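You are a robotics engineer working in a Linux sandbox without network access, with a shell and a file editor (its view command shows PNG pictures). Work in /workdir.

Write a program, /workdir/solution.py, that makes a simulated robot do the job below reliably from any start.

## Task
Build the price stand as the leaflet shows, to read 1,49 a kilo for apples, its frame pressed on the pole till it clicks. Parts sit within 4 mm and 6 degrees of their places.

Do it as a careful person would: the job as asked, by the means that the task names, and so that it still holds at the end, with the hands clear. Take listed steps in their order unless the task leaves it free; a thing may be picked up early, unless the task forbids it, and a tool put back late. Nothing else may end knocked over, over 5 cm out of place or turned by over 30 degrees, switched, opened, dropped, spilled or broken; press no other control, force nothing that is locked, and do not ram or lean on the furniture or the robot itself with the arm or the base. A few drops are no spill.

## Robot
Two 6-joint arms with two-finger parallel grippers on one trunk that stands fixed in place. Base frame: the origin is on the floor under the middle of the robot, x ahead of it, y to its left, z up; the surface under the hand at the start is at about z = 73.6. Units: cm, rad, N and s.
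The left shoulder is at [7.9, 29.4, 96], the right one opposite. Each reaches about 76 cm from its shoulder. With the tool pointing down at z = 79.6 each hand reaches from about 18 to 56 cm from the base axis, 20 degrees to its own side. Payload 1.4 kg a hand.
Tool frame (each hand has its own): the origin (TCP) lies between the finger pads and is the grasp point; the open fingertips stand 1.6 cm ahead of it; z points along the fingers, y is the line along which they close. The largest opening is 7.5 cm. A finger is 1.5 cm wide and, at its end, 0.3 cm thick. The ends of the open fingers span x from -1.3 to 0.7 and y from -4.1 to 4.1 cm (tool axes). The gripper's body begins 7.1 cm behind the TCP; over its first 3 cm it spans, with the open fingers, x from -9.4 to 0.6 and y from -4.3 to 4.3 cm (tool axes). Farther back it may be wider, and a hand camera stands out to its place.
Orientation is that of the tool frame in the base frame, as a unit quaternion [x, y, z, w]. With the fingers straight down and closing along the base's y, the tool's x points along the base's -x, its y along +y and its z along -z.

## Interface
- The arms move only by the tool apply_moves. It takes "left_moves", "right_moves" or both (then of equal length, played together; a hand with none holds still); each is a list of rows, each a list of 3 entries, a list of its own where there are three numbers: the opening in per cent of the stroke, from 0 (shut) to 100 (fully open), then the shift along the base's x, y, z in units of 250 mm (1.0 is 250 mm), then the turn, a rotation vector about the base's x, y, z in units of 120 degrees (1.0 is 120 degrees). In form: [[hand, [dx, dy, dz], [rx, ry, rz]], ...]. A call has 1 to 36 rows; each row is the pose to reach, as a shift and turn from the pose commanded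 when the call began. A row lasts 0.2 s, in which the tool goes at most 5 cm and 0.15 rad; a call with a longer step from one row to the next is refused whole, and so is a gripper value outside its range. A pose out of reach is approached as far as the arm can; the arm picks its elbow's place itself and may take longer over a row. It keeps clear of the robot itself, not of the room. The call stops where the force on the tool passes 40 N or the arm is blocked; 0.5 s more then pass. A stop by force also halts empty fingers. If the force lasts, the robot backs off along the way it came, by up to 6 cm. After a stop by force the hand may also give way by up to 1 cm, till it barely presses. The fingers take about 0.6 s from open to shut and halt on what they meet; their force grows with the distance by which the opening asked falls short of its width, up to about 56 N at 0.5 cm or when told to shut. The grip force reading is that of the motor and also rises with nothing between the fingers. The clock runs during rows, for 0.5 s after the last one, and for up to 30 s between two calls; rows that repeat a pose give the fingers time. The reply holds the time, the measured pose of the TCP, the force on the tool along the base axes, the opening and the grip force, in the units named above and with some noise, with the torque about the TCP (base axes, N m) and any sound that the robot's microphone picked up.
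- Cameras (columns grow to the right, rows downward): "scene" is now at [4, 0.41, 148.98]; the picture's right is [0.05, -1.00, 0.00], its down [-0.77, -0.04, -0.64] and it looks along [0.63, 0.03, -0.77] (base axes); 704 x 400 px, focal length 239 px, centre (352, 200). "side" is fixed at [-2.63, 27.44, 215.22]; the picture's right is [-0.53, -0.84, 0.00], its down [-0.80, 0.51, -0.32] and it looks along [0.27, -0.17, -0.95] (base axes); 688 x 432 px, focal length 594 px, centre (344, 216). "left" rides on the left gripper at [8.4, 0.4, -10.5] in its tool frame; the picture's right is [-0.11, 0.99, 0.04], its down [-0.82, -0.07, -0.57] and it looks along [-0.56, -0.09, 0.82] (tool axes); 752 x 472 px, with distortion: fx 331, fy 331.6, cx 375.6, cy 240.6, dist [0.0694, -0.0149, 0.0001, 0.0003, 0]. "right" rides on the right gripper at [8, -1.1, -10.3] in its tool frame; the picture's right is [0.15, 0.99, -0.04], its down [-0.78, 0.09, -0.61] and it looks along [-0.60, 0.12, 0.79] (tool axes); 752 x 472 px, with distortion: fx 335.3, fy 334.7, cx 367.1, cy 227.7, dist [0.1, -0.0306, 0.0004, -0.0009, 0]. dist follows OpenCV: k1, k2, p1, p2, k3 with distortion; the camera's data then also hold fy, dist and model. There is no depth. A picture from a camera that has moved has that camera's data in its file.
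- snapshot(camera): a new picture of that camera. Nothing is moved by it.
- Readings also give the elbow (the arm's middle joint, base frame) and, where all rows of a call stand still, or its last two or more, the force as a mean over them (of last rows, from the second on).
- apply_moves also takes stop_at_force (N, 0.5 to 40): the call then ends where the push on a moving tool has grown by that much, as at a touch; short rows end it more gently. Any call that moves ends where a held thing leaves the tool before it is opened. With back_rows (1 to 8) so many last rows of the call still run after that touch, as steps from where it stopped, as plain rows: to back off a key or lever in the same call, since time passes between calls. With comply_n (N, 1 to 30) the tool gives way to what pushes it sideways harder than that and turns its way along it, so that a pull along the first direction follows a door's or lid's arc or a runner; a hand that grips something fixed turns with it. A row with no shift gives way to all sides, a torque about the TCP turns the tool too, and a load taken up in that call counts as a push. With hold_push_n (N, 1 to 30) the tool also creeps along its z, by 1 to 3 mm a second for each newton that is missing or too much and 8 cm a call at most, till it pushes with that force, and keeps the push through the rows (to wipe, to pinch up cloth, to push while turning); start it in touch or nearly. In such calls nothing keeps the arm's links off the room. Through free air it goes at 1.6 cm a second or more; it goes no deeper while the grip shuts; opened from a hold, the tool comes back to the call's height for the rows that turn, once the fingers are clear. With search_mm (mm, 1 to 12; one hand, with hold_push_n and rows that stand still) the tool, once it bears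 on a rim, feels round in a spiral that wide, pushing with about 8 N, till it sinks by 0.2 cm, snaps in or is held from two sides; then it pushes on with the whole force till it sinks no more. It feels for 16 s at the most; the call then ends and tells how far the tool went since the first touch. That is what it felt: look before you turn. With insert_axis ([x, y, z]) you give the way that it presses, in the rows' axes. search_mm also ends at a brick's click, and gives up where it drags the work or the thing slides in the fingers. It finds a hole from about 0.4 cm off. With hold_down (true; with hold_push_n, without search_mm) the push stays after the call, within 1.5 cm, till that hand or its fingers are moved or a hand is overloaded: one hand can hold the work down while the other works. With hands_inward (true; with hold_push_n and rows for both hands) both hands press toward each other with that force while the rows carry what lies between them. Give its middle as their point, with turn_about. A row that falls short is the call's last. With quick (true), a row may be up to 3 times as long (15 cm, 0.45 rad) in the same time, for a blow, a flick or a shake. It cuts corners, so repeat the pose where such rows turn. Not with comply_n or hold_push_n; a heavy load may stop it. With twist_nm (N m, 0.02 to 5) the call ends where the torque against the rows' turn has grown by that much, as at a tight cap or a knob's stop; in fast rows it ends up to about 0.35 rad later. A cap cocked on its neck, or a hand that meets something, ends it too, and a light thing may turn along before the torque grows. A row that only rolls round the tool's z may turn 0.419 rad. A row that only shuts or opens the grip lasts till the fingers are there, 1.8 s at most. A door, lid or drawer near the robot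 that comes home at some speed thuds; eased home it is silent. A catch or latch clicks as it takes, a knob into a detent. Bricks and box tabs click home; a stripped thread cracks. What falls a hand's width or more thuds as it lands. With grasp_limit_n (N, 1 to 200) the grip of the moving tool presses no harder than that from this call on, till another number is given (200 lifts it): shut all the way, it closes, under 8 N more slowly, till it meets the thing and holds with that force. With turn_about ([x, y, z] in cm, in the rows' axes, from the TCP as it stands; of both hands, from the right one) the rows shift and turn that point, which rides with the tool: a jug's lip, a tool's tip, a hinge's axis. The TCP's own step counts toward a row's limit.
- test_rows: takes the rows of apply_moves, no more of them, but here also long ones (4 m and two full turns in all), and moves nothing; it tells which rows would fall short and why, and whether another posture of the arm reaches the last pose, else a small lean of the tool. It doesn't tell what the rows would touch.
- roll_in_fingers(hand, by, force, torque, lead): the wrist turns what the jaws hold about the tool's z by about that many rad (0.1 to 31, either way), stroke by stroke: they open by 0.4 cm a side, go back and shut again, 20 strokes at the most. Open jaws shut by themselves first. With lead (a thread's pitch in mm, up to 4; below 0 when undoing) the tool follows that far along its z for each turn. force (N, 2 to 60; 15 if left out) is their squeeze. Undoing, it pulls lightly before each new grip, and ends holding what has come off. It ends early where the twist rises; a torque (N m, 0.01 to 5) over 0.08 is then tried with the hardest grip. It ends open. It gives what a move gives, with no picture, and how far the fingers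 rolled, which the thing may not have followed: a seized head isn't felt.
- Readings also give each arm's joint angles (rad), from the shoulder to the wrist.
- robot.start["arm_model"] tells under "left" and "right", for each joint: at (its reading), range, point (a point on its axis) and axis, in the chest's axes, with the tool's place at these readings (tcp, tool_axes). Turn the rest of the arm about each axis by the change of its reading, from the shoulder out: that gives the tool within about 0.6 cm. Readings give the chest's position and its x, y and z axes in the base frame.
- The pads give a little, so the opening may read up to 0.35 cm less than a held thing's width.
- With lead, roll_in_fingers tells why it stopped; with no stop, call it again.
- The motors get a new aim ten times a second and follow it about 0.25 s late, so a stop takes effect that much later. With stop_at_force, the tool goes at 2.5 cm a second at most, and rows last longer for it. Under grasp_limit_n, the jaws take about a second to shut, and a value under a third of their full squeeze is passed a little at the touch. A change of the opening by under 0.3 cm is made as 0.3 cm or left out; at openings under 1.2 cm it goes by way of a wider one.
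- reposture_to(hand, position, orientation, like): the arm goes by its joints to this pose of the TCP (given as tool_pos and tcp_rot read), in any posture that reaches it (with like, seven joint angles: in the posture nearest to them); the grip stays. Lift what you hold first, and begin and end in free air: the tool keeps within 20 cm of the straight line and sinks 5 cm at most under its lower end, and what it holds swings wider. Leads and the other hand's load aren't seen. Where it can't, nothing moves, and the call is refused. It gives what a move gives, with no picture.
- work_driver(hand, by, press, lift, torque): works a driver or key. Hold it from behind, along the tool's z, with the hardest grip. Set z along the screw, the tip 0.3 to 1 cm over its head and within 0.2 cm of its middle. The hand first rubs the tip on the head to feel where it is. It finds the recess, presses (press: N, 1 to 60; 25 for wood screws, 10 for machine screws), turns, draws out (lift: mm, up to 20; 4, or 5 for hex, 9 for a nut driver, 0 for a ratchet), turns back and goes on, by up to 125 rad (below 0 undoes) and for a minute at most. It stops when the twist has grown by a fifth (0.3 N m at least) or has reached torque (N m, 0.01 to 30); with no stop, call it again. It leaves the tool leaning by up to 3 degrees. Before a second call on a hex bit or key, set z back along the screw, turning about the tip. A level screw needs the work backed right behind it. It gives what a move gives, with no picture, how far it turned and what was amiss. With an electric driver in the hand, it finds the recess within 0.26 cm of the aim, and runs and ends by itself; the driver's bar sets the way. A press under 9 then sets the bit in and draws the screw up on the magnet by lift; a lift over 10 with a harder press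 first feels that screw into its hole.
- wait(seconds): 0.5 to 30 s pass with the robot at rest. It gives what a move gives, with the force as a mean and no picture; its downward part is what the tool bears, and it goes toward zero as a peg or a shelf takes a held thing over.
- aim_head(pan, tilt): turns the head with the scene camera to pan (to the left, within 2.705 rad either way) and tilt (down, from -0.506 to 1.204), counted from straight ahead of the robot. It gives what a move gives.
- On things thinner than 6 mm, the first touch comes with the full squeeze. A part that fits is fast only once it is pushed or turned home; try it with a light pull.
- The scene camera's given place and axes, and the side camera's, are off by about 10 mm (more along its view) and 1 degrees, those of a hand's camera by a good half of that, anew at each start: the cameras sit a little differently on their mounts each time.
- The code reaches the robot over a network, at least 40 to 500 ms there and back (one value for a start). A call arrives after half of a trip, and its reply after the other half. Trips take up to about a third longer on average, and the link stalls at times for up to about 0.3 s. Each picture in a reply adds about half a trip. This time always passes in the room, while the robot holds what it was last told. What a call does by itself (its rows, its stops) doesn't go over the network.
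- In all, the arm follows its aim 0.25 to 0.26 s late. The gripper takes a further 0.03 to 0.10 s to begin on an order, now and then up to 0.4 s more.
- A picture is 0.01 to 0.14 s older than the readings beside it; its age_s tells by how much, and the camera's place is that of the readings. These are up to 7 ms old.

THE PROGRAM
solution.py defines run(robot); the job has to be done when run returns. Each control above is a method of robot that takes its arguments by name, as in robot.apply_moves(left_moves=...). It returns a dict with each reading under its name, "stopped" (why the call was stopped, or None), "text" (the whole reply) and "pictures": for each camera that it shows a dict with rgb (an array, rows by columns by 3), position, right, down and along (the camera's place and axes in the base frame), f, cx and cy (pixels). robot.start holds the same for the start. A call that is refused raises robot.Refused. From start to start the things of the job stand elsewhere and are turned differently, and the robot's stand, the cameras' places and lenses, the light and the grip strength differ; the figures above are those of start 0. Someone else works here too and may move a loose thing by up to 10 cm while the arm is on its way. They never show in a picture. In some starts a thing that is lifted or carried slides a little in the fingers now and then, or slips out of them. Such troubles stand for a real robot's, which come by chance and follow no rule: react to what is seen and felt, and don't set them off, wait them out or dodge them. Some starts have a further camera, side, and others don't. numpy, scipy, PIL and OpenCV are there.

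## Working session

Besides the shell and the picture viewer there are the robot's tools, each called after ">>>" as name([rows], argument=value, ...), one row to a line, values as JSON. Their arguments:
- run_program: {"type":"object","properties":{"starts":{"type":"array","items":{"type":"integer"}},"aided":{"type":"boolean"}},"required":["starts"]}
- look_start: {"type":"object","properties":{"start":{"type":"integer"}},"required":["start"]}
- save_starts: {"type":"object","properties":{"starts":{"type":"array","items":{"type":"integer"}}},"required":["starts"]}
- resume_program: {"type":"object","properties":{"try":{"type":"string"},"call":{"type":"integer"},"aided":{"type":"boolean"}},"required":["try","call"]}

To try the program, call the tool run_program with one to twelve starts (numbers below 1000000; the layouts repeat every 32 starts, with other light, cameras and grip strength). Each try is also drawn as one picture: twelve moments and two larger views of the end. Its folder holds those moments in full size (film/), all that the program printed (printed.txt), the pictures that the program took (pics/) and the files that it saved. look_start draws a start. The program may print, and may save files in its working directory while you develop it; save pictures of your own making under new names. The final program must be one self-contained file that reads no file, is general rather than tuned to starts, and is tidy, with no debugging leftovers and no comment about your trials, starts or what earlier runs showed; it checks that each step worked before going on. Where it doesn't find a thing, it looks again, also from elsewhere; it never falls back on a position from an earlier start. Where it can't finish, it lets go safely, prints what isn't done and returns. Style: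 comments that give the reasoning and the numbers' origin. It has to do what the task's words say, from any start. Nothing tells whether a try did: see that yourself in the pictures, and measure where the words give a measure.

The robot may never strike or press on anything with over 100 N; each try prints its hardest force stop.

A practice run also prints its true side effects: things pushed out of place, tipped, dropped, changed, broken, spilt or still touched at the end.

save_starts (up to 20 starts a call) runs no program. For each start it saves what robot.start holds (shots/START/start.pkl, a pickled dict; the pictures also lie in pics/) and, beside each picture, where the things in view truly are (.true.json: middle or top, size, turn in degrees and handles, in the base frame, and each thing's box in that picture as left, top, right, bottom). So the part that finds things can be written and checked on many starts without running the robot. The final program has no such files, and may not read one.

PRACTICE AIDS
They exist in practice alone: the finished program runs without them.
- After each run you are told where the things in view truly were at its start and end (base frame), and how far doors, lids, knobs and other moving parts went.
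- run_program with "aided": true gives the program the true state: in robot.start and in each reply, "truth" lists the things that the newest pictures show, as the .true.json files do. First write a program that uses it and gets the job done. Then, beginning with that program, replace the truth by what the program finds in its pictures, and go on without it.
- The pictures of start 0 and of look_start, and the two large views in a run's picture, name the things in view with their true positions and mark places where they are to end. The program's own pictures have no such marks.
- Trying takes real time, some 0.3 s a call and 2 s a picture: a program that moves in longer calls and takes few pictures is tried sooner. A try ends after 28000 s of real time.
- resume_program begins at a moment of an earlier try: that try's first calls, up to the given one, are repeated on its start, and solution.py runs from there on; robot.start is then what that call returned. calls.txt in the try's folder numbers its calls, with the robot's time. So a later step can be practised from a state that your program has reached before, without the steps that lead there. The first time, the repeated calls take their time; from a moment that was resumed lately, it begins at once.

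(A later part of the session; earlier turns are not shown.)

>>> run_program(starts=[642,643,644,645,646,648,649,650,652,653,654,656])

```text
start 642: the program ran to its end; ended at 731 s after 307 calls; force stops 0; side effects: none; picture: runs/073_start642/film.png
truly, at the start (base frame, cm): price stand foot middle [39.6, 0.3, 74.8], turned 159.0 degrees; square pole middle [46.9, 14.8, 78.5], turned 0.0 degrees; figure one tile middle [50.6, -28.0, 77.1], turned -54.0 degrees; figure four tile middle [57.1, -23.2, 77.1], turned -54.0 degrees; figure nine tile middle [42.1, -16.2, 77.1], turned -54.0 degrees; kilo tile middle [48.6, -11.5, 77.1], turned -54.0 degrees; apple card middle [49.5, 29.5, 80.5], turned -85.0 degrees; price frame middle [37.5, 33.6, 75.1], turned 15.0 degrees; figure seven tile middle [46.3, -22.1, 77.1], turned -54.0 degrees; figure six tile middle [52.9, -17.4, 77.1], turned -54.0 degrees; tile rack middle [49.5, -19.8, 74.6], turned -54.0 degrees; parts board middle [45.9, 26.1, 74.9], turned -85.0 degrees
truly, at the end (base frame, cm): price stand foot middle [31.5, -4.7, 74.8], turned 135.0 degrees; square pole middle [31.5, -4.7, 78.3], turned -45.0 degrees; figure one tile middle [26.2, -0.2, 86.8], turned -45.0 degrees; figure four tile middle [29.4, -3.5, 86.8], turned -45.0 degrees; figure nine tile middle [32.8, -6.6, 86.8], turned -45.0 degrees; kilo tile middle [36.1, -10.0, 86.8], turned -45.0 degrees; apple card middle [31.8, -4.5, 90.1], turned -45.0 degrees; price frame middle [31.5, -4.7, 84.8], turned -45.0 degrees

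start 643: the program ran to its end; ended at 729 s after 318 calls; force stops 0; side effects: none; picture: runs/073_start643/film.png
truly, at the start (base frame, cm): price stand foot middle [52.3, 3.5, 75.7], turned -58.0 degrees; square pole middle [52.4, 18.4, 79.4], turned -83.0 degrees; figure one tile middle [46.9, -29.2, 78.0], turned -69.0 degrees; figure four tile middle [54.4, -26.4, 78.0], turned -69.0 degrees; figure nine tile middle [41.9, -15.8, 78.0], turned -69.0 degrees; kilo tile middle [49.3, -13.1, 78.0], turned -69.0 degrees; apple card middle [55.0, 33.0, 81.3], turned -83.0 degrees; price frame middle [42.4, 37.0, 76.1], turned 51.0 degrees; parts board middle [51.0, 29.5, 75.8], turned -83.0 degrees; figure seven tile middle [44.4, -22.5, 78.0], turned -69.0 degrees; tile rack middle [48.0, -21.2, 75.5], turned -69.0 degrees; figure six tile middle [51.9, -19.7, 78.0], turned -69.0 degrees
truly, at the end (base frame, cm): price stand foot middle [29.7, -1.7, 75.7], turned -45.0 degrees; square pole middle [29.7, -1.7, 79.2], turned -135.0 degrees; figure one tile middle [24.6, 2.7, 87.5], turned -45.0 degrees; figure four tile middle [27.8, -0.5, 87.5], turned -45.0 degrees; figure nine tile middle [31.0, -3.7, 87.5], turned -45.0 degrees; kilo tile middle [34.2, -6.9, 87.5], turned -45.0 degrees; apple card middle [29.9, -1.6, 90.9], turned -45.0 degrees; price frame middle [29.7, -1.7, 85.6], turned -45.0 degrees; figure seven tile middle [44.6, -22.5, 78.0], turned -68.0 degrees

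start 644: the program ran to its end; ended at 916 s after 348 calls; force stops 0; side effects: none; picture: runs/073_start644/film.png
truly, at the start (base frame, cm): price stand foot middle [53.0, 1.5, 76.1], turned 47.0 degrees; square pole middle [54.1, 24.1, 79.6], turned 15.0 degrees; figure one tile middle [42.4, -28.5, 78.3], turned -82.0 degrees; figure four tile middle [49.8, -27.5, 78.3], turned -82.0 degrees; figure nine tile middle [40.6, -15.0, 78.3], turned -82.0 degrees; kilo tile middle [47.8, -14.0, 78.3], turned -82.0 degrees; apple card middle [57.1, 36.0, 81.4], turned -81.0 degrees; price frame middle [43.4, 19.5, 76.2], turned 9.0 degrees; figure seven tile middle [41.5, -21.8, 78.3], turned -82.0 degrees; parts board middle [53.4, 32.5, 76.2], turned -81.0 degrees; tile rack middle [45.1, -21.3, 75.9], turned -82.0 degrees; figure six tile middle [48.7, -20.8, 78.3], turned -82.0 degrees
truly, at the end (base frame, cm): price stand foot middle [34.3, -3.2, 76.1], turned 44.0 degrees; square pole middle [34.3, -3.2, 79.4], turned -46.0 degrees; figure one tile middle [29.4, 1.1, 87.4], turned -46.0 degrees; figure four tile middle [32.4, -2.0, 87.4], turned -46.0 degrees; figure nine tile middle [35.5, -5.1, 87.4], turned -46.0 degrees; kilo tile middle [38.6, -8.3, 87.4], turned -46.0 degrees; apple card middle [34.6, -3.1, 90.6], turned -46.0 degrees; price frame middle [34.3, -3.2, 85.5], turned -46.0 degrees; parts board middle [53.4, 32.5, 76.2], turned -81.0 degrees; figure seven tile middle [41.6, -21.7, 78.3], turned -82.0 degrees

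start 645: the program ran to its end; ended at 738 s after 283 calls; force stops 0; side effects: none; picture: runs/073_start645/film.png
truly, at the start (base frame, cm): price stand foot middle [33.0, -2.8, 74.9], turned -1.0 degrees; square pole middle [54.5, 3.4, 78.6], turned -83.0 degrees; figure one tile middle [40.8, -24.6, 77.2], turned -111.0 degrees; figure four tile middle [48.2, -27.4, 77.2], turned -111.0 degrees; figure nine tile middle [45.9, -11.2, 77.2], turned -111.0 degrees; kilo tile middle [53.3, -14.0, 77.2], turned -111.0 degrees; apple card middle [57.3, 18.0, 80.6], turned -83.0 degrees; price frame middle [35.3, 24.3, 74.4], turned 96.0 degrees; figure seven tile middle [43.3, -17.9, 77.2], turned -111.0 degrees; tile rack middle [47.2, -19.3, 74.7], turned -111.0 degrees; figure six tile middle [50.8, -20.7, 77.2], turned -111.0 degrees; parts board middle [53.2, 14.6, 75.0], turned -83.0 degrees; leaflet middle [72.8, 1.2, 86.6], turned -94.0 degrees
truly, at the end (base frame, cm): price stand foot middle [33.0, -2.8, 74.9], turned -1.0 degrees; square pole middle [33.0, -2.8, 78.4], turned 179.0 degrees; figure one tile middle [32.6, 4.0, 86.8], turned -91.0 degrees; figure four tile middle [32.5, -0.5, 86.8], turned -91.0 degrees; figure nine tile middle [32.5, -5.1, 86.8], turned -91.0 degrees; kilo tile middle [32.4, -9.6, 86.8], turned -91.0 degrees; apple card middle [33.4, -2.9, 90.1], turned -91.0 degrees; price frame middle [33.0, -2.8, 84.8], turned -91.0 degrees

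start 646: the program ran to its end; ended at 994 s after 382 calls; force stops 0; side effects: none; picture: runs/073_start646/film.png
truly, at the start (base frame, cm): price stand foot middle [57.3, 9.1, 74.8], turned 59.0 degrees; square pole middle [53.9, 24.1, 78.7], turned -1.0 degrees; figure one tile middle [34.9, -20.4, 77.2], turned -106.0 degrees; figure four tile middle [42.7, -22.6, 77.2], turned -106.0 degrees; figure nine tile middle [38.7, -5.7, 77.2], turned -106.0 degrees; kilo tile middle [47.2, -8.0, 77.2], turned -106.0 degrees; apple card middle [58.3, 37.1, 80.7], turned -85.0 degrees; price frame middle [42.3, 10.8, 74.2], turned -68.0 degrees; figure seven tile middle [36.7, -13.0, 77.2], turned -106.0 degrees; parts board middle [53.8, 33.5, 74.9], turned -85.0 degrees; tile rack middle [40.9, -14.2, 74.6], turned -106.0 degrees; figure six tile middle [45.1, -15.4, 77.2], turned -106.0 degrees
truly, at the end (base frame, cm): price stand foot middle [34.1, 30.3, 74.8], turned 85.0 degrees; square pole middle [34.1, 30.3, 78.5], turned -5.0 degrees; figure one tile middle [26.8, 30.4, 87.4], turned -5.0 degrees; figure four tile middle [31.6, 30.0, 87.4], turned -5.0 degrees; figure nine tile middle [36.5, 29.5, 87.4], turned -5.0 degrees; kilo tile middle [41.3, 29.1, 87.4], turned -5.0 degrees; apple card middle [34.2, 30.7, 90.9], turned -5.0 degrees; price frame middle [34.1, 30.3, 85.3], turned -5.0 degrees

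start 648: the program ran to its end; ended at 735 s after 304 calls; force stops 0; side effects: none; picture: runs/073_start648/film.png
truly, at the start (base frame, cm): price stand foot middle [48.5, -1.5, 76.2], turned -6.0 degrees; square pole middle [45.2, 15.5, 79.6], turned -23.0 degrees; figure one tile middle [38.8, -25.9, 78.4], turned -126.0 degrees; figure four tile middle [44.6, -30.1, 78.4], turned -126.0 degrees; figure nine tile middle [46.5, -15.1, 78.4], turned -126.0 degrees; kilo tile middle [52.4, -19.2, 78.4], turned -126.0 degrees; apple card middle [53.1, 26.9, 81.4], turned -107.0 degrees; price frame middle [37.9, 24.5, 76.4], turned 157.0 degrees; parts board middle [48.3, 25.4, 76.3], turned -107.0 degrees; figure seven tile middle [42.7, -20.5, 78.4], turned -126.0 degrees; figure six tile middle [48.5, -24.6, 78.4], turned -126.0 degrees; tile rack middle [45.6, -22.6, 76.0], turned -126.0 degrees
truly, at the end (base frame, cm): price stand foot middle [31.7, -0.5, 76.2], turned 95.0 degrees; square pole middle [31.7, -0.5, 79.5], turned -84.0 degrees; figure one tile middle [30.6, 5.7, 87.2], turned -84.0 degrees; figure four tile middle [31.0, 1.6, 87.2], turned -84.0 degrees; figure nine tile middle [31.5, -2.7, 87.2], turned -84.0 degrees; kilo tile middle [31.9, -6.9, 87.2], turned -84.0 degrees; apple card middle [32.0, -0.5, 90.3], turned -84.0 degrees; price frame middle [31.7, -0.5, 85.4], turned -84.0 degrees; figure six tile middle [48.5, -24.6, 78.4], turned -125.0 degrees; figure seven tile middle [42.5, -20.4, 78.4], turned -125.0 degrees

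start 649: the program ran to its end; ended at 838 s after 309 calls; force stops 0; side effects: none; picture: runs/073_start649/film.png
truly, at the start (base frame, cm): price stand foot middle [34.2, -5.5, 75.6], turned 93.0 degrees; square pole middle [47.0, 8.9, 79.3], turned 15.0 degrees; figure one tile middle [37.5, -37.9, 77.9], turned -69.0 degrees; figure four tile middle [44.7, -35.2, 77.9], turned -69.0 degrees; figure nine tile middle [32.5, -24.5, 77.9], turned -69.0 degrees; kilo tile middle [39.7, -21.8, 77.9], turned -69.0 degrees; apple card middle [48.4, 23.7, 81.2], turned -78.0 degrees; price frame middle [35.2, 20.2, 75.8], turned -32.0 degrees; figure seven tile middle [35.0, -31.2, 77.9], turned -69.0 degrees; figure six tile middle [42.2, -28.5, 77.9], turned -69.0 degrees; tile rack middle [38.6, -29.8, 75.4], turned -69.0 degrees; parts board middle [44.7, 19.9, 75.7], turned -78.0 degrees
truly, at the end (base frame, cm): price stand foot middle [30.1, 2.0, 75.6], turned 135.0 degrees; square pole middle [30.1, 2.0, 79.1], turned -45.0 degrees; figure one tile middle [24.9, 6.5, 87.5], turned -45.0 degrees; figure four tile middle [28.1, 3.3, 87.5], turned -45.0 degrees; figure nine tile middle [31.3, 0.1, 87.5], turned -45.0 degrees; kilo tile middle [34.6, -3.2, 87.5], turned -45.0 degrees; apple card middle [30.3, 2.2, 90.8], turned -45.0 degrees; price frame middle [30.1, 2.0, 85.5], turned -45.0 degrees; figure seven tile middle [35.1, -31.2, 77.9], turned -70.0 degrees; figure six tile middle [42.3, -28.5, 77.9], turned -70.0 degrees; tile rack middle [38.7, -29.8, 75.4], turned -70.0 degrees

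start 650: the program ran to its end; ended at 839 s after 336 calls; force stops 0; side effects: none; picture: runs/073_start650/film.png
truly, at the start (base frame, cm): price stand foot middle [58.2, 8.3, 76.2], turned 134.0 degrees; square pole middle [47.2, 24.1, 80.1], turned -110.0 degrees; figure one tile middle [43.9, -26.1, 78.6], turned -79.0 degrees; figure four tile middle [51.8, -24.6, 78.6], turned -79.0 degrees; figure nine tile middle [41.1, -11.5, 78.6], turned -79.0 degrees; kilo tile middle [49.3, -9.9, 78.6], turned -79.0 degrees; apple card middle [55.3, 37.4, 82.1], turned -104.0 degrees; price frame middle [34.9, 24.9, 75.7], turned -108.0 degrees; parts board middle [50.0, 35.5, 76.3], turned -104.0 degrees; figure seven tile middle [42.5, -18.8, 78.6], turned -79.0 degrees; figure six tile middle [50.7, -17.2, 78.6], turned -79.0 degrees; tile rack middle [46.5, -18.0, 76.0], turned -79.0 degrees
truly, at the end (base frame, cm): price stand foot middle [31.8, 3.1, 76.2], turned 86.0 degrees; square pole middle [31.8, 3.1, 79.9], turned 176.0 degrees; figure one tile middle [24.6, 3.1, 88.6], turned -4.0 degrees; figure four tile middle [29.3, 2.8, 88.6], turned -4.0 degrees; figure nine tile middle [34.1, 2.4, 88.6], turned -4.0 degrees; kilo tile middle [38.8, 2.1, 88.6], turned -4.0 degrees; apple card middle [31.8, 3.4, 92.1], turned -4.0 degrees; price frame middle [31.8, 3.1, 86.5], turned -4.0 degrees; parts board middle [50.1, 35.5, 76.3], turned -104.0 degrees

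start 652: the program ran to its end; ended at 769 s after 326 calls; force stops 0; side effects: none; picture: runs/073_start652/film.png
truly, at the start (base frame, cm): price stand foot middle [45.6, -2.8, 75.2], turned -3.0 degrees; square pole middle [51.3, 16.9, 78.9], turned -84.0 degrees; figure one tile middle [52.9, -36.3, 77.5], turned -79.0 degrees; figure four tile middle [60.9, -34.7, 77.5], turned -79.0 degrees; figure nine tile middle [50.1, -21.9, 77.5], turned -79.0 degrees; kilo tile middle [58.4, -20.3, 77.5], turned -79.0 degrees; apple card middle [56.1, 31.4, 80.9], turned -91.0 degrees; price frame middle [65.5, 22.9, 74.7], turned 92.0 degrees; figure seven tile middle [51.5, -29.1, 77.5], turned -79.0 degrees; parts board middle [51.5, 28.4, 75.3], turned -91.0 degrees; tile rack middle [55.6, -28.3, 75.0], turned -79.0 degrees
truly, at the end (base frame, cm): price stand foot middle [34.7, -1.4, 75.2], turned 65.0 degrees; square pole middle [34.7, -1.4, 78.7], turned -116.0 degrees; figure one tile middle [28.2, 1.1, 87.3], turned -25.0 degrees; figure four tile middle [32.4, -0.8, 87.3], turned -25.0 degrees; figure nine tile middle [36.6, -2.9, 87.3], turned -25.0 degrees; kilo tile middle [40.9, -4.9, 87.3], turned -26.0 degrees; apple card middle [34.8, -1.1, 90.7], turned -25.0 degrees; price frame middle [34.7, -1.4, 85.3], turned -25.0 degrees; figure seven tile middle [51.2, -29.2, 77.5], turned -78.0 degrees; parts board middle [51.5, 28.4, 75.3], turned -91.0 degrees

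start 653: the program ran to its end; ended at 837 s after 308 calls; force stops 0; side effects: none; picture: runs/073_start653/film.png
truly, at the start (base frame, cm): price stand foot middle [52.5, -2.8, 75.9], turned 2.0 degrees; square pole middle [46.6, 19.5, 79.7], turned 174.0 degrees; figure one tile middle [43.1, -31.7, 78.3], turned -88.0 degrees; figure four tile middle [51.0, -31.3, 78.3], turned -88.0 degrees; figure nine tile middle [42.2, -16.9, 78.3], turned -88.0 degrees; kilo tile middle [50.7, -16.6, 78.3], turned -88.0 degrees; apple card middle [50.4, 34.4, 81.7], turned -87.0 degrees; price frame middle [35.5, 31.6, 76.1], turned -41.0 degrees; parts board middle [46.0, 31.1, 76.0], turned -87.0 degrees; figure seven tile middle [42.5, -24.3, 78.3], turned -88.0 degrees; tile rack middle [46.8, -24.1, 75.7], turned -88.0 degrees; figure six tile middle [51.0, -24.0, 78.3], turned -88.0 degrees
truly, at the end (base frame, cm): price stand foot middle [30.9, -5.1, 75.9], turned 115.0 degrees; square pole middle [30.8, -5.1, 79.5], turned 115.0 degrees; figure one tile middle [27.5, 1.1, 88.1], turned -66.0 degrees; figure four tile middle [29.4, -3.1, 88.1], turned -66.0 degrees; figure nine tile middle [31.3, -7.4, 88.1], turned -66.0 degrees; kilo tile middle [33.3, -11.7, 88.1], turned -66.0 degrees; apple card middle [31.3, -5.0, 91.6], turned -66.0 degrees; price frame middle [30.8, -5.1, 86.1], turned -66.0 degrees; figure seven tile middle [43.1, -24.3, 78.3], turned -87.0 degrees; parts board middle [46.0, 31.1, 76.0], turned -87.0 degrees

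start 654: the program ran to its end; ended at 721 s after 309 calls; force stops 0; side effects: none; picture: runs/073_start654/film.png
truly, at the start (base frame, cm): price stand foot middle [37.5, 8.7, 75.4], turned 4.0 degrees; square pole middle [42.3, 21.1, 79.2], turned 92.0 degrees; figure one tile middle [37.6, -22.8, 77.8], turned -72.0 degrees; figure four tile middle [45.2, -20.3, 77.8], turned -72.0 degrees; figure nine tile middle [32.9, -8.8, 77.8], turned -72.0 degrees; kilo tile middle [40.9, -6.2, 77.8], turned -72.0 degrees; apple card middle [44.3, 36.2, 81.2], turned -82.0 degrees; price frame middle [31.9, 31.1, 75.4], turned 103.0 degrees; figure seven tile middle [35.1, -15.8, 77.8], turned -72.0 degrees; figure six tile middle [43.2, -13.2, 77.8], turned -72.0 degrees; tile rack middle [39.1, -14.5, 75.2], turned -72.0 degrees; parts board middle [40.8, 32.6, 75.5], turned -82.0 degrees; leaflet middle [64.6, 17.9, 87.0], turned -91.0 degrees
truly, at the end (base frame, cm): price stand foot middle [26.8, 6.3, 75.4], turned -86.0 degrees; square pole middle [26.8, 6.3, 79.0], turned 96.0 degrees; figure one tile middle [25.6, 13.3, 87.6], turned -85.0 degrees; figure four tile middle [26.0, 8.6, 87.6], turned -85.0 degrees; figure nine tile middle [26.5, 4.0, 87.6], turned -85.0 degrees; kilo tile middle [26.9, -0.8, 87.6], turned -85.0 degrees; apple card middle [27.0, 6.3, 91.1], turned -85.0 degrees; price frame middle [26.8, 6.3, 85.6], turned -85.0 degrees; parts board middle [40.8, 32.6, 75.5], turned -83.0 degrees

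start 656: the program ran to its end; ended at 758 s after 321 calls; force stops 0; side effects: none; picture: runs/073_start656/film.png
truly, at the start (base frame, cm): price stand foot middle [44.6, 1.5, 75.5], turned -135.0 degrees; square pole middle [44.4, 16.5, 79.5], turned -99.0 degrees; figure one tile middle [37.8, -29.1, 78.0], turned -127.0 degrees; figure four tile middle [44.5, -34.2, 78.0], turned -127.0 degrees; figure nine tile middle [47.0, -16.5, 78.0], turned -127.0 degrees; kilo tile middle [54.1, -21.9, 78.0], turned -127.0 degrees; apple card middle [50.3, 31.6, 81.7], turned -94.0 degrees; price frame middle [57.7, 24.5, 75.0], turned 87.0 degrees; figure seven tile middle [42.3, -22.8, 78.0], turned -127.0 degrees; figure six tile middle [49.4, -28.1, 78.0], turned -127.0 degrees; tile rack middle [45.9, -25.4, 75.3], turned -127.0 degrees; parts board middle [45.2, 28.7, 75.6], turned -94.0 degrees; leaflet middle [72.7, 0.6, 87.1], turned -92.0 degrees
truly, at the end (base frame, cm): price stand foot middle [30.3, -2.2, 75.5], turned -136.0 degrees; square pole middle [30.3, -2.2, 79.3], turned -136.0 degrees; figure one tile middle [24.6, 2.8, 88.4], turned -46.0 degrees; figure four tile middle [28.2, -0.7, 88.4], turned -46.0 degrees; figure nine tile middle [31.6, -4.3, 88.4], turned -46.0 degrees; kilo tile middle [35.1, -7.9, 88.4], turned -46.0 degrees; apple card middle [30.5, -2.0, 92.1], turned -46.0 degrees; price frame middle [30.3, -2.2, 86.3], turned -46.0 degrees; parts board middle [45.2, 28.7, 75.6], turned -94.0 degrees; figure six tile middle [49.5, -28.2, 78.0], turned -127.0 degrees; figure seven tile middle [42.3, -22.8, 78.0], turned -127.0 degrees; tile rack middle [45.9, -25.5, 75.3], turned -127.0 degrees
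```

```bash
cd /workdir; cat dev/sum.sh dev/tr.sh; dev/sum.sh 073; dev/tr.sh 073
```

```text
#!/bin/bash
cd /workdir; date
for d in runs/$1*; do echo -n "${d#runs/}: "; grep -E "^(=====|height|try|station|Trouble|\w+Error|Not done)|NOTE|calls" $d/log.txt | sed -E 's/^try 2 \[.* -[12]\.[0-9]* *\]$//; s/^height -?0(\.[01][0-9]*)?$//; s/^try 12$//; s/.*NOTE \[.heard: snap.\]//; s/apply_moves: NOTE.*left the tool.*/SLIP/; s/Trouble.*left the tool.*//; s/hand out of reach, approached as far as the arm can: row [0-9]*//; s/apply_moves: NOTE//; s/===== (tile )?(..).*/|\2/; s/Trouble with the [a-z ]*:/!/; s/ +/ /g' | grep -v '^$' | grep -v "\['stops so far: [0-9]*'\]" | cut -c1-130 | tr '\n' ' '; echo; done
#!/bin/bash
# tr.sh run : each trouble with the last call number before it
for d in /workdir/runs/$1*; do echo "${d##*/}"; awk '{if(match($0,/(look|mv|seek| )\[[0-9]+\]/)){s=substr($0,RSTART,RLENGTH);gsub(/[^0-9]/,"",s);n=s+0} if($0~/^Trouble/){sub(/Trouble with the /,""); print "  ",n,substr($0,1,70)}}' $d/log.txt; done
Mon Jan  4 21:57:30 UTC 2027
073_start642: |su |fo |po |fr |on |fo |ni |ki |ca height -0.25 |ch time 1304 calls 307 
073_start643: |su |fo  [33] ["left (row 7: the arm would meet the robot's body; short by 0.7 cm and 0.0 rad)"] |po try 2 [ 0.05 -0.02 -0.83] |fr |on |fo |ni |ki |ca height -0.25 |ch height -0.2 time 1400 calls 318 
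073_start644: |su |fo |po |fr  [100] SLIP |fr try 17 |on |fo |ni |ki |ca height -0.25 |ch height -0.23 time 1703 calls 348 
073_start645: |su |fo |po |fr |on |fo |ni |ki |ca height -0.2 |ch time 1420 calls 283 
073_start646: |su |fo  [31] ["left (row 7: the arm would meet the robot's body; short by 0.9 cm and 0.0 rad)"] |po |fr try 2 [ 0.11 -0.01 -0.84] try 17 |on |fo |ni |ki |ca |ch time 1661 calls 382 
073_start648: |su |fo |po |fr |on |fo |ni |ki |ca |ch time 1445 calls 304 
073_start649: |su |fo |po |fr try 17 |on |fo |ni |ki |ca height -0.26 |ch time 1550 calls 309 
073_start650: |su |fo |po |fr |on |fo |ni |ki |ca height -0.22 |ch time 1517 calls 336 
073_start652: |su |fo  [22] SLIP |fo |po |fr try 17 |on |fo |ni |ki |ca height -0.26 |ch time 1385 calls 326 
073_start653: |su |fo |po try rock |fr |on |fo |ni |ki |ca height -0.26 |ch height -0.31 time 1560 calls 308 
073_start654: |su |fo |po |fr |on |fo |ni |ki |ca |ch time 1372 calls 309 
073_start656: |su |fo |po |fr |on |fo |ni |ki |ca height -0.24 |ch time 1223 calls 321 
073_start642
073_start643
073_start644
   100 frame: the right arm was stopped (stopped in row 13 (right hand): the 
073_start645
073_start646
073_start648
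073_start649
073_start650
073_start652
   22 foot: the right arm was stopped (stopped in row 7 (right hand): the he
073_start653
073_start654
073_start656
```

>>> run_program(starts=[657,658,659,660,661,662,663,664,665,666,667,670])

```text
start 657: the program ran to its end; ended at 878 s after 363 calls; force stops 0; side effects: none; picture: runs/074_start657/film.png
truly, at the start (base frame, cm): price stand foot middle [45.1, 5.5, 75.8], turned -105.0 degrees; square pole middle [57.1, 21.4, 79.5], turned 1.0 degrees; figure one tile middle [39.4, -24.4, 78.1], turned -64.0 degrees; figure four tile middle [46.6, -20.9, 78.1], turned -64.0 degrees; figure nine tile middle [33.1, -11.3, 78.1], turned -64.0 degrees; kilo tile middle [40.4, -7.8, 78.1], turned -64.0 degrees; apple card middle [63.0, 35.3, 81.5], turned -96.0 degrees; price frame middle [48.0, 32.5, 75.9], turned -120.0 degrees; figure seven tile middle [36.2, -17.8, 78.1], turned -64.0 degrees; figure six tile middle [43.5, -14.4, 78.1], turned -64.0 degrees; tile rack middle [40.0, -16.0, 75.6], turned -64.0 degrees; parts board middle [58.2, 32.7, 75.9], turned -96.0 degrees
truly, at the end (base frame, cm): price stand foot middle [31.2, 4.7, 75.8], turned -95.0 degrees; square pole middle [31.2, 4.6, 79.3], turned -95.0 degrees; figure one tile middle [24.3, 4.7, 87.8], turned -5.0 degrees; figure four tile middle [28.8, 4.3, 87.8], turned -5.0 degrees; figure nine tile middle [33.4, 3.9, 87.8], turned -5.0 degrees; kilo tile middle [38.1, 3.5, 87.8], turned -5.0 degrees; apple card middle [31.2, 5.0, 91.2], turned -5.0 degrees; price frame middle [31.2, 4.6, 85.8], turned -5.0 degrees; figure seven tile middle [36.2, -17.8, 78.1], turned -65.0 degrees

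start 658: the program ran to its end; ended at 771 s after 299 calls; force stops 0; side effects: none; picture: runs/074_start658/film.png
truly, at the start (base frame, cm): price stand foot middle [28.9, 11.5, 75.3], turned 178.0 degrees; square pole middle [42.1, 28.2, 79.1], turned -163.0 degrees; figure one tile middle [40.6, -20.8, 77.7], turned -108.0 degrees; figure four tile middle [48.4, -23.4, 77.7], turned -108.0 degrees; figure nine tile middle [45.2, -6.6, 77.7], turned -108.0 degrees; kilo tile middle [53.4, -9.3, 77.7], turned -108.0 degrees; apple card middle [40.8, 43.7, 81.2], turned -68.0 degrees; price frame middle [29.5, 33.3, 75.4], turned -80.0 degrees; figure seven tile middle [42.9, -13.7, 77.7], turned -108.0 degrees; parts board middle [37.6, 39.1, 75.4], turned -68.0 degrees; tile rack middle [47.0, -15.1, 75.1], turned -108.0 degrees; figure six tile middle [51.0, -16.4, 77.7], turned -108.0 degrees; leaflet middle [65.7, 16.6, 86.9], turned -79.0 degrees
truly, at the end (base frame, cm): price stand foot middle [28.8, -0.9, 75.3], turned 46.0 degrees; square pole middle [28.8, -0.9, 78.9], turned 138.0 degrees; figure one tile middle [23.2, 3.5, 87.6], turned -42.0 degrees; figure four tile middle [26.7, 0.3, 87.6], turned -42.0 degrees; figure nine tile middle [30.2, -2.9, 87.6], turned -42.0 degrees; kilo tile middle [33.7, -6.1, 87.6], turned -42.0 degrees; apple card middle [29.0, -0.8, 91.1], turned -42.0 degrees; price frame middle [28.8, -0.9, 85.6], turned -42.0 degrees; parts board middle [37.7, 39.1, 75.4], turned -68.0 degrees

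start 659: the program ran to its end; ended at 816 s after 321 calls; force stops 0; side effects: none; picture: runs/074_start659/film.png
truly, at the start (base frame, cm): price stand foot middle [57.9, -0.6, 75.7], turned 98.0 degrees; square pole middle [57.8, 22.5, 79.1], turned -64.0 degrees; figure one tile middle [40.2, -26.2, 77.8], turned -120.0 degrees; figure four tile middle [46.6, -29.9, 77.8], turned -120.0 degrees; figure nine tile middle [46.8, -14.6, 77.8], turned -119.0 degrees; kilo tile middle [53.3, -18.4, 77.8], turned -120.0 degrees; apple card middle [53.4, 32.9, 80.9], turned -70.0 degrees; price frame middle [38.9, 12.9, 75.2], turned -138.0 degrees; figure seven tile middle [43.5, -20.4, 77.8], turned -120.0 degrees; figure six tile middle [49.9, -24.1, 77.8], turned -120.0 degrees; tile rack middle [46.6, -22.2, 75.5], turned -120.0 degrees; parts board middle [53.6, 28.8, 75.8], turned -61.0 degrees
truly, at the end (base frame, cm): price stand foot middle [29.0, -6.6, 75.7], turned -175.0 degrees; square pole middle [29.0, -6.6, 78.9], turned 5.0 degrees; figure one tile middle [27.9, -0.3, 86.7], turned -85.0 degrees; figure four tile middle [28.3, -4.5, 86.7], turned -85.0 degrees; figure nine tile middle [28.7, -8.7, 86.7], turned -85.0 degrees; kilo tile middle [29.1, -13.0, 86.7], turned -85.0 degrees; apple card middle [29.2, -6.6, 89.8], turned -85.0 degrees; price frame middle [29.0, -6.6, 84.8], turned -85.0 degrees

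start 660: the program ran to its end; ended at 985 s after 364 calls; force stops 0; side effects: none; picture: runs/074_start660/film.png
truly, at the start (base frame, cm): price stand foot middle [46.8, 7.9, 76.0], turned -95.0 degrees; square pole middle [47.9, 30.2, 79.9], turned 152.0 degrees; figure one tile middle [45.4, -26.5, 78.4], turned -82.0 degrees; figure four tile middle [53.6, -25.4, 78.4], turned -82.0 degrees; figure nine tile middle [43.4, -11.4, 78.4], turned -82.0 degrees; kilo tile middle [51.8, -10.2, 78.4], turned -82.0 degrees; apple card middle [59.3, 38.0, 81.9], turned -122.0 degrees; price frame middle [42.2, 46.3, 75.9], turned 18.0 degrees; figure seven tile middle [44.4, -18.9, 78.4], turned -82.0 degrees; parts board middle [53.6, 37.8, 76.1], turned -122.0 degrees; tile rack middle [48.5, -18.4, 75.7], turned -82.0 degrees; figure six tile middle [52.8, -17.8, 78.4], turned -82.0 degrees
truly, at the end (base frame, cm): price stand foot middle [27.1, -11.3, 76.0], turned 175.0 degrees; square pole middle [27.1, -11.3, 79.7], turned 86.0 degrees; figure one tile middle [19.8, -11.3, 88.6], turned -4.0 degrees; figure four tile middle [24.6, -11.6, 88.6], turned -4.0 degrees; figure nine tile middle [29.5, -12.0, 88.6], turned -4.0 degrees; kilo tile middle [34.3, -12.4, 88.6], turned -4.0 degrees; apple card middle [27.2, -10.9, 92.1], turned -4.0 degrees; price frame middle [27.1, -11.3, 86.5], turned -4.0 degrees; parts board middle [53.6, 37.8, 76.1], turned -122.0 degrees

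start 661: the program ran to its end; ended at 860 s after 329 calls; force stops 0; side effects: none; picture: runs/074_start661/film.png
truly, at the start (base frame, cm): price stand foot middle [38.3, -8.1, 76.1], turned -3.0 degrees; square pole middle [57.7, 3.0, 79.8], turned 89.0 degrees; figure one tile middle [43.2, -32.5, 78.4], turned -137.0 degrees; figure four tile middle [48.7, -38.4, 78.4], turned -137.0 degrees; figure nine tile middle [53.9, -22.5, 78.4], turned -137.0 degrees; kilo tile middle [59.4, -28.5, 78.4], turned -137.0 degrees; apple card middle [63.9, 16.9, 81.8], turned -97.0 degrees; price frame middle [49.3, 27.5, 76.1], turned 32.0 degrees; figure seven tile middle [48.5, -27.5, 78.4], turned -137.0 degrees; tile rack middle [51.4, -30.6, 75.8], turned -137.0 degrees; figure six tile middle [54.1, -33.5, 78.4], turned -137.0 degrees; parts board middle [59.0, 14.4, 76.2], turned -97.0 degrees
truly, at the end (base frame, cm): price stand foot middle [32.7, 0.5, 76.1], turned 5.0 degrees; square pole middle [32.7, 0.5, 79.6], turned 5.0 degrees; figure one tile middle [31.5, 7.4, 88.1], turned -85.0 degrees; figure four tile middle [31.9, 2.8, 88.1], turned -85.0 degrees; figure nine tile middle [32.4, -1.8, 88.1], turned -85.0 degrees; kilo tile middle [32.8, -6.5, 88.1], turned -85.0 degrees; apple card middle [33.0, 0.6, 91.5], turned -85.0 degrees; price frame middle [32.7, 0.5, 86.1], turned -85.0 degrees; figure seven tile middle [48.4, -27.4, 78.4], turned -137.0 degrees; figure six tile middle [54.0, -33.4, 78.4], turned -137.0 degrees; tile rack middle [51.3, -30.5, 75.8], turned -137.0 degrees

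start 662: the program ran to its end; ended at 986 s after 404 calls; force stops 0; side effects: none; picture: runs/074_start662/film.png
truly, at the start (base frame, cm): price stand foot middle [40.2, 7.6, 76.2], turned 143.0 degrees; square pole middle [42.2, 29.1, 80.2], turned -162.0 degrees; figure one tile middle [39.3, -23.5, 78.7], turned -115.0 degrees; figure four tile middle [47.1, -27.1, 78.7], turned -115.0 degrees; figure nine tile middle [45.5, -9.3, 78.7], turned -115.0 degrees; kilo tile middle [53.6, -13.0, 78.7], turned -115.0 degrees; apple card middle [43.6, 45.2, 82.3], turned -77.0 degrees; price frame middle [32.1, 34.7, 76.6], turned -159.0 degrees; figure seven tile middle [42.3, -16.3, 78.7], turned -115.0 degrees; tile rack middle [46.3, -18.2, 76.0], turned -115.0 degrees; figure six tile middle [50.3, -20.0, 78.7], turned -115.0 degrees; parts board middle [39.6, 41.0, 76.3], turned -77.0 degrees; leaflet middle [68.0, 10.2, 87.7], turned -86.0 degrees
truly, at the end (base frame, cm): price stand foot middle [27.4, 2.3, 76.2], turned 95.0 degrees; square pole middle [27.4, 2.3, 80.0], turned -173.0 degrees; figure one tile middle [26.0, 9.6, 89.0], turned -83.0 degrees; figure four tile middle [26.5, 4.7, 89.0], turned -84.0 degrees; figure nine tile middle [27.1, -0.2, 89.0], turned -84.0 degrees; kilo tile middle [27.6, -5.1, 89.0], turned -83.0 degrees; apple card middle [27.8, 2.3, 92.6], turned -83.0 degrees; price frame middle [27.4, 2.3, 86.9], turned -83.0 degrees; parts board middle [40.1, 41.0, 76.3], turned -77.0 degrees

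start 663: the program ran to its end; ended at 790 s after 288 calls; force stops 0; side effects: none; picture: runs/074_start663/film.png
truly, at the start (base frame, cm): price stand foot middle [35.7, 6.3, 75.5], turned -176.0 degrees; square pole middle [45.3, 34.9, 79.1], turned 45.0 degrees; figure one tile middle [50.0, -6.4, 77.7], turned -96.0 degrees; figure four tile middle [57.5, -7.2, 77.7], turned -96.0 degrees; figure nine tile middle [51.5, 7.5, 77.7], turned -96.0 degrees; kilo tile middle [59.0, 6.7, 77.7], turned -96.0 degrees; apple card middle [39.8, 47.1, 81.0], turned -51.0 degrees; price frame middle [34.5, 30.0, 75.5], turned 69.0 degrees; parts board middle [38.4, 43.5, 75.6], turned -51.0 degrees; figure seven tile middle [50.8, 0.5, 77.7], turned -96.0 degrees; tile rack middle [54.5, 0.1, 75.3], turned -96.0 degrees; figure six tile middle [58.3, -0.3, 77.7], turned -96.0 degrees; leaflet middle [72.5, 21.5, 87.2], turned -81.0 degrees
truly, at the end (base frame, cm): price stand foot middle [35.7, 6.3, 75.5], turned -176.0 degrees; figure one tile middle [34.6, 12.9, 87.0], turned -85.0 degrees; figure four tile middle [35.0, 8.5, 87.0], turned -85.0 degrees; figure nine tile middle [35.4, 4.1, 87.0], turned -85.0 degrees; kilo tile middle [35.8, -0.5, 87.0], turned -85.0 degrees; apple card middle [36.2, 6.3, 90.3], turned -85.0 degrees; price frame middle [35.7, 6.3, 85.1], turned -85.0 degrees; parts board middle [38.4, 43.5, 75.6], turned -51.0 degrees

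start 664: the program ran to its end; ended at 1018 s after 392 calls; force stops 0; side effects: none; picture: runs/074_start664/film.png
truly, at the start (base frame, cm): price stand foot middle [49.3, 7.1, 74.8], turned 40.0 degrees; square pole middle [41.5, 25.1, 78.5], turned 80.0 degrees; figure one tile middle [43.4, -22.7, 77.1], turned -88.0 degrees; figure four tile middle [51.2, -22.5, 77.1], turned -88.0 degrees; figure nine tile middle [43.0, -8.4, 77.1], turned -88.0 degrees; kilo tile middle [50.7, -8.2, 77.1], turned -88.0 degrees; apple card middle [48.4, 38.3, 80.5], turned -100.0 degrees; price frame middle [65.9, 20.9, 74.3], turned 92.0 degrees; parts board middle [43.5, 36.2, 74.9], turned -100.0 degrees; figure seven tile middle [43.2, -15.6, 77.1], turned -88.0 degrees; tile rack middle [47.1, -15.4, 74.6], turned -88.0 degrees; figure six tile middle [50.9, -15.3, 77.1], turned -88.0 degrees
truly, at the end (base frame, cm): price stand foot middle [32.5, 12.4, 74.8], turned -6.0 degrees; square pole middle [32.6, 12.3, 78.3], turned 84.0 degrees; figure one tile middle [25.7, 12.5, 86.7], turned -6.0 degrees; figure four tile middle [30.2, 12.1, 86.7], turned -6.0 degrees; figure nine tile middle [34.7, 11.6, 86.7], turned -6.0 degrees; kilo tile middle [39.4, 11.0, 86.7], turned -6.0 degrees; apple card middle [36.0, 29.4, 75.4], turned -47.0 degrees; price frame middle [32.6, 12.3, 84.7], turned -6.0 degrees; parts board middle [43.5, 36.2, 74.9], turned -100.0 degrees

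start 665: the program ran to its end; ended at 951 s after 348 calls; force stops 0; side effects: none; picture: runs/074_start665/film.png
truly, at the start (base frame, cm): price stand foot middle [40.7, 9.7, 76.0], turned -117.0 degrees; square pole middle [52.5, 23.0, 79.5], turned 160.0 degrees; figure one tile middle [38.8, -28.0, 78.2], turned -84.0 degrees; figure four tile middle [46.2, -27.2, 78.2], turned -84.0 degrees; figure nine tile middle [37.3, -14.4, 78.2], turned -84.0 degrees; kilo tile middle [44.7, -13.6, 78.2], turned -84.0 degrees; apple card middle [60.9, 34.6, 81.3], turned -108.0 degrees; price frame middle [34.0, 47.2, 75.5], turned 100.0 degrees; figure seven tile middle [38.1, -21.2, 78.2], turned -84.0 degrees; figure six tile middle [45.4, -20.4, 78.2], turned -84.0 degrees; tile rack middle [41.7, -20.8, 75.8], turned -84.0 degrees; parts board middle [55.9, 33.2, 76.1], turned -108.0 degrees
truly, at the end (base frame, cm): price stand foot middle [27.9, -7.3, 76.0], turned 156.0 degrees; square pole middle [27.9, -7.3, 79.3], turned 66.0 degrees; figure one tile middle [21.7, -5.2, 87.3], turned -24.0 degrees; figure four tile middle [25.7, -6.9, 87.3], turned -24.0 degrees; figure nine tile middle [29.7, -8.6, 87.3], turned -24.0 degrees; kilo tile middle [33.7, -10.4, 87.3], turned -24.0 degrees; apple card middle [28.1, -7.0, 90.5], turned -24.0 degrees; price frame middle [27.9, -7.3, 85.4], turned -24.0 degrees; figure seven tile middle [38.2, -21.2, 78.2], turned -84.0 degrees

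start 666: the program ran to its end; ended at 770 s after 292 calls; force stops 0; side effects: none; picture: runs/074_start666/film.png
truly, at the start (base frame, cm): price stand foot middle [34.3, -1.9, 76.4], turned -10.0 degrees; square pole middle [52.3, 16.7, 79.9], turned 71.0 degrees; figure one tile middle [29.5, -28.6, 78.6], turned -94.0 degrees; figure four tile middle [36.8, -29.1, 78.6], turned -94.0 degrees; figure nine tile middle [30.5, -15.0, 78.6], turned -94.0 degrees; kilo tile middle [37.8, -15.5, 78.6], turned -94.0 degrees; apple card middle [58.4, 26.6, 81.7], turned -101.0 degrees; price frame middle [34.3, 20.8, 75.9], turned -35.0 degrees; figure seven tile middle [30.0, -21.8, 78.6], turned -94.0 degrees; figure six tile middle [37.3, -22.3, 78.6], turned -94.0 degrees; tile rack middle [33.6, -22.0, 76.2], turned -94.0 degrees; leaflet middle [65.9, -16.0, 88.2], turned -92.0 degrees; parts board middle [53.7, 24.7, 76.5], turned -101.0 degrees
truly, at the end (base frame, cm): price stand foot middle [34.3, -1.9, 76.4], turned -10.0 degrees; square pole middle [34.3, -2.0, 79.7], turned -10.0 degrees; figure one tile middle [35.0, 4.5, 87.7], turned -100.0 degrees; figure four tile middle [34.2, 0.3, 87.7], turned -100.0 degrees; figure nine tile middle [33.4, -4.0, 87.7], turned -100.0 degrees; kilo tile middle [32.7, -8.3, 87.7], turned -100.0 degrees; apple card middle [34.6, -2.1, 90.8], turned -100.0 degrees; price frame middle [34.3, -2.0, 85.8], turned -100.0 degrees; figure seven tile middle [30.2, -21.8, 78.6], turned -94.0 degrees; figure six tile middle [37.5, -22.3, 78.6], turned -94.0 degrees; tile rack middle [33.9, -22.0, 76.2], turned -94.0 degrees

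start 667: the program ran to its end; ended at 792 s after 331 calls; force stops 0; side effects: none; picture: runs/074_start667/film.png
truly, at the start (base frame, cm): price stand foot middle [57.8, 8.3, 76.2], turned 93.0 degrees; square pole middle [52.2, 20.1, 79.7], turned 105.0 degrees; figure one tile middle [47.0, -27.9, 78.4], turned -85.0 degrees; figure four tile middle [54.3, -27.2, 78.4], turned -85.0 degrees; figure nine tile middle [45.7, -14.3, 78.4], turned -85.0 degrees; kilo tile middle [53.0, -13.6, 78.4], turned -85.0 degrees; apple card middle [53.1, 34.3, 81.6], turned -76.0 degrees; price frame middle [40.2, 40.1, 76.6], turned -22.0 degrees; parts board middle [49.6, 30.5, 76.3], turned -76.0 degrees; figure seven tile middle [46.3, -21.1, 78.4], turned -85.0 degrees; tile rack middle [50.0, -20.8, 76.0], turned -85.0 degrees; figure six tile middle [53.6, -20.4, 78.4], turned -85.0 degrees
truly, at the end (base frame, cm): price stand foot middle [34.8, -3.9, 76.2], turned 46.0 degrees; square pole middle [34.8, -3.9, 79.5], turned 46.0 degrees; figure one tile middle [29.8, 0.3, 87.5], turned -44.0 degrees; figure four tile middle [32.9, -2.7, 87.5], turned -44.0 degrees; figure nine tile middle [36.0, -5.7, 87.5], turned -44.0 degrees; kilo tile middle [39.1, -8.8, 87.5], turned -44.0 degrees; apple card middle [35.1, -3.6, 90.7], turned -44.0 degrees; price frame middle [34.8, -3.9, 85.6], turned -44.0 degrees; parts board middle [49.6, 30.5, 76.3], turned -76.0 degrees

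start 670: the program ran to its end; ended at 862 s after 369 calls; force stops 0; side effects: none; picture: runs/074_start670/film.png
truly, at the start (base frame, cm): price stand foot middle [48.9, 5.4, 76.6], turned -101.0 degrees; square pole middle [57.9, 24.0, 80.4], turned 105.0 degrees; figure one tile middle [45.8, -26.8, 78.9], turned -71.0 degrees; figure four tile middle [53.4, -24.1, 78.9], turned -71.0 degrees; figure nine tile middle [40.9, -12.7, 78.9], turned -71.0 degrees; kilo tile middle [48.8, -9.9, 78.9], turned -71.0 degrees; apple card middle [60.5, 39.3, 82.4], turned -82.0 degrees; price frame middle [46.4, 27.8, 76.7], turned -20.0 degrees; figure seven tile middle [43.4, -19.7, 78.9], turned -71.0 degrees; parts board middle [56.3, 35.6, 76.7], turned -82.0 degrees; tile rack middle [47.2, -18.4, 76.3], turned -71.0 degrees; figure six tile middle [51.2, -17.0, 78.9], turned -71.0 degrees
truly, at the end (base frame, cm): price stand foot middle [34.2, 1.8, 76.6], turned -96.0 degrees; square pole middle [34.2, 1.7, 80.2], turned -6.0 degrees; figure one tile middle [27.0, 1.9, 88.9], turned -6.0 degrees; figure four tile middle [31.7, 1.4, 88.9], turned -6.0 degrees; figure nine tile middle [36.5, 0.9, 88.9], turned -6.0 degrees; kilo tile middle [41.2, 0.5, 88.9], turned -6.0 degrees; apple card middle [34.3, 2.1, 92.4], turned -6.0 degrees; price frame middle [34.2, 1.7, 86.8], turned -6.0 degrees; figure seven tile middle [43.4, -19.7, 78.9], turned -71.0 degrees; parts board middle [55.3, 36.3, 76.7], turned -97.0 degrees
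```

```bash
cd /workdir; dev/sum.sh 074; dev/tr.sh 074
```

```text
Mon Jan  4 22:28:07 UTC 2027
074_start657: |su |fo |po |fr |on |fo |ni |ki |ca |ch time 1488 calls 363 
074_start658: |su |fo |po |fr |on |fo |ni |ki |ca height -0.25 |ch time 1401 calls 299 
074_start659: |su |fo |po |fr |on |fo |ni |ki |ca height -0.31 |ch height -0.35 time 1524 calls 321 
074_start660: |su |fo  [28] SLIP |fo |po |fr ! the frame can't be seen where expected |fr |on |fo |ni |ki |ca |ch time 1673 calls 364 
074_start661: |su |fo |po |fr  [84] SLIP |fr try 17 |on |fo |ni |ki |ca |ch time 1504 calls 329 
074_start662: |su |fo |po  [44] SLIP |po |fr  [127] SLIP |fr  [150] SLIP |fr |on |fo |ni |ki |ca height -0.21 |ch time 1653 calls 404 
074_start663: |su |fo |po |fr |on |fo |ni |ki |ca height -0.22 |ch time 1480 calls 288 
074_start664: |su |fo |po |fr |on |fo |ni |ki |ca  [284] SLIP |ca ! the card can't be found |ca ! the card can't be found |ca ! the card can't be found |ca ! the card can't be found |ca ! the card can't be found |ca ! the card can't be found |ca ! the card can't be found |ca ! the card can't be found Not done: card, check time 1742 calls 392 
074_start665: |su |fo |po try rock |fr try 17 |on |fo |ni |ki |ca ! the card can't be seen where expected |ca |ch height -0.2 time 1649 calls 348 
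074_start666: |su |fo |po |fr try 17 |on |fo |ni |ki |ca |ch time 1535 calls 292 
074_start667: |su |fo |po |fr try 2 [-0.71 0.26 -0. ] try 17 |on |fo |ni |ki |ca height -0.2 |ch time 1479 calls 331 
074_start670: |su |fo |po |fr try 2 [0.02 0.73 0. ] try 2 [ 0.23 -0.09 -0.82] |on |fo  [183] SLIP |fo |ni |ki |ca |ch time 1547 calls 369 
074_start657
074_start658
074_start659
074_start660
   28 foot: the left arm was stopped (stopped in row 7 (left hand): the held
   93 frame: the frame can't be seen where expected
074_start661
   84 frame: the left arm was stopped (stopped in row 1 (left hand): the hel
074_start662
   44 pole: the left arm was stopped (stopped in row 9 (left hand): the held
   127 frame: the right arm was stopped (stopped in row 19 (right hand): the 
   150 frame: the left arm was stopped (stopped in row 6 (left hand): the hel
074_start663
074_start664
   284 card: the left arm was stopped (stopped in row 12 (left hand): the hel
   300 card: the card can't be found
   313 card: the card can't be found
   326 card: the card can't be found
   339 card: the card can't be found
   352 card: the card can't be found
   365 card: the card can't be found
   378 card: the card can't be found
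   391 card: the card can't be found
074_start665
   284 card: the card can't be seen where expected
074_start666
074_start667
074_start670
   183 tile four: the right arm was stopped (stopped in row 8 (right hand): t
```

View /workdir/runs/074_start664/film.png

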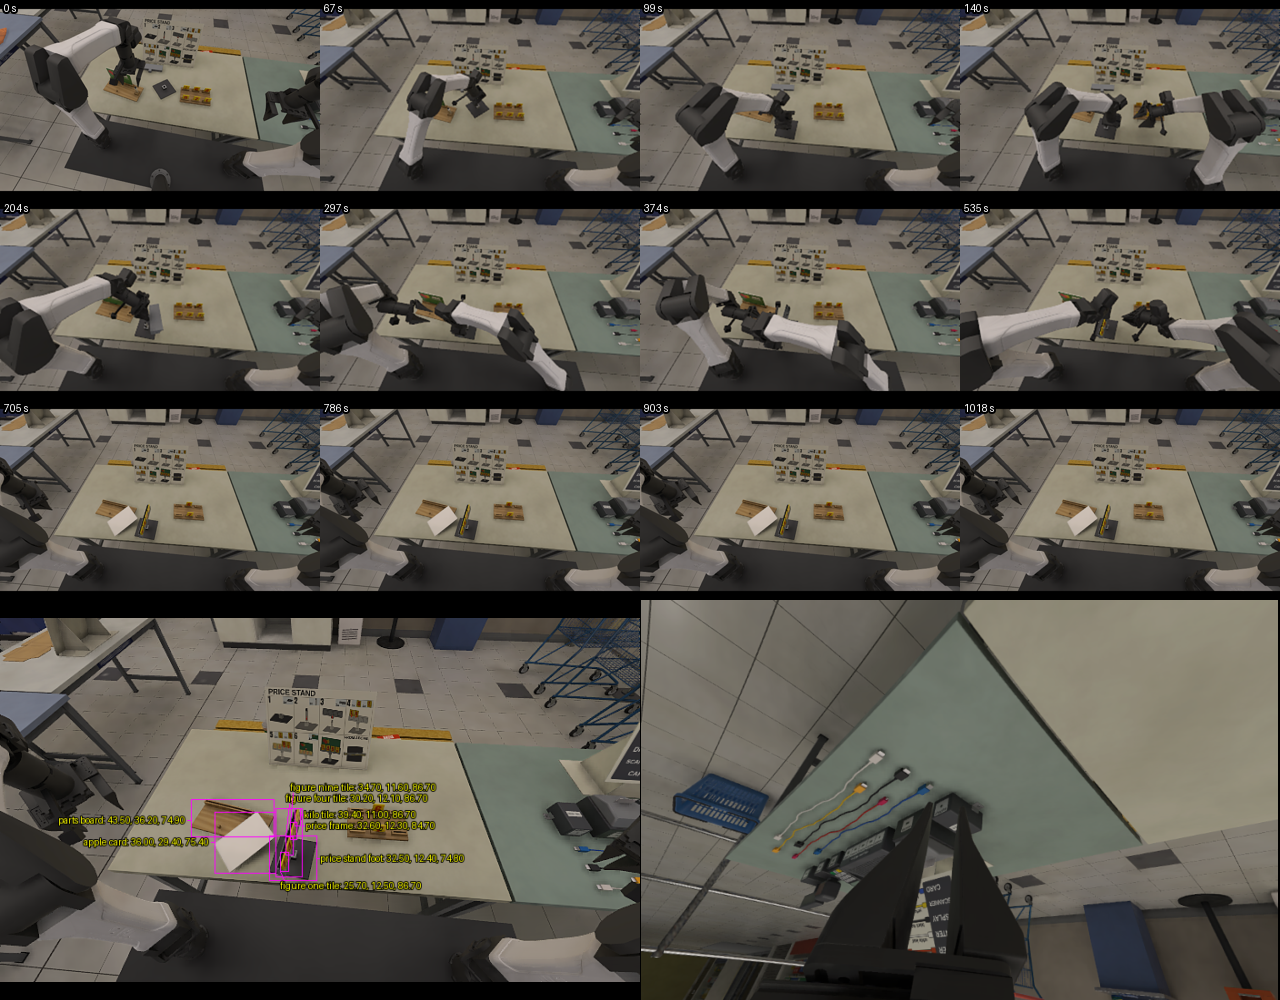

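```bash
cd /workdir; n=0; for d in runs/0[3-7]*; do [ -f $d/log.txt ] || continue; grep -q "===== survey" $d/log.txt || continue; n=$((n+1)); awk -v d=${d##*/} '/^=====/{s=$2" "$3} /NOTE.*left the tool/{print d, s, $1}' $d/log.txt; done > /tmp/slips.txt; echo $n; awk '{print $2}' /tmp/slips.txt | sort | uniq -c; grep card /tmp/slips.txt; grep -l "===== card" runs/0[3-7]*/log.txt | wc -l
```

```text
178
      3 card
     18 foot
     18 frame
      1 pole
      3 tile
049_start471 card  [316]
068_start563 card  [277]
074_start664 card  [284]
149
```

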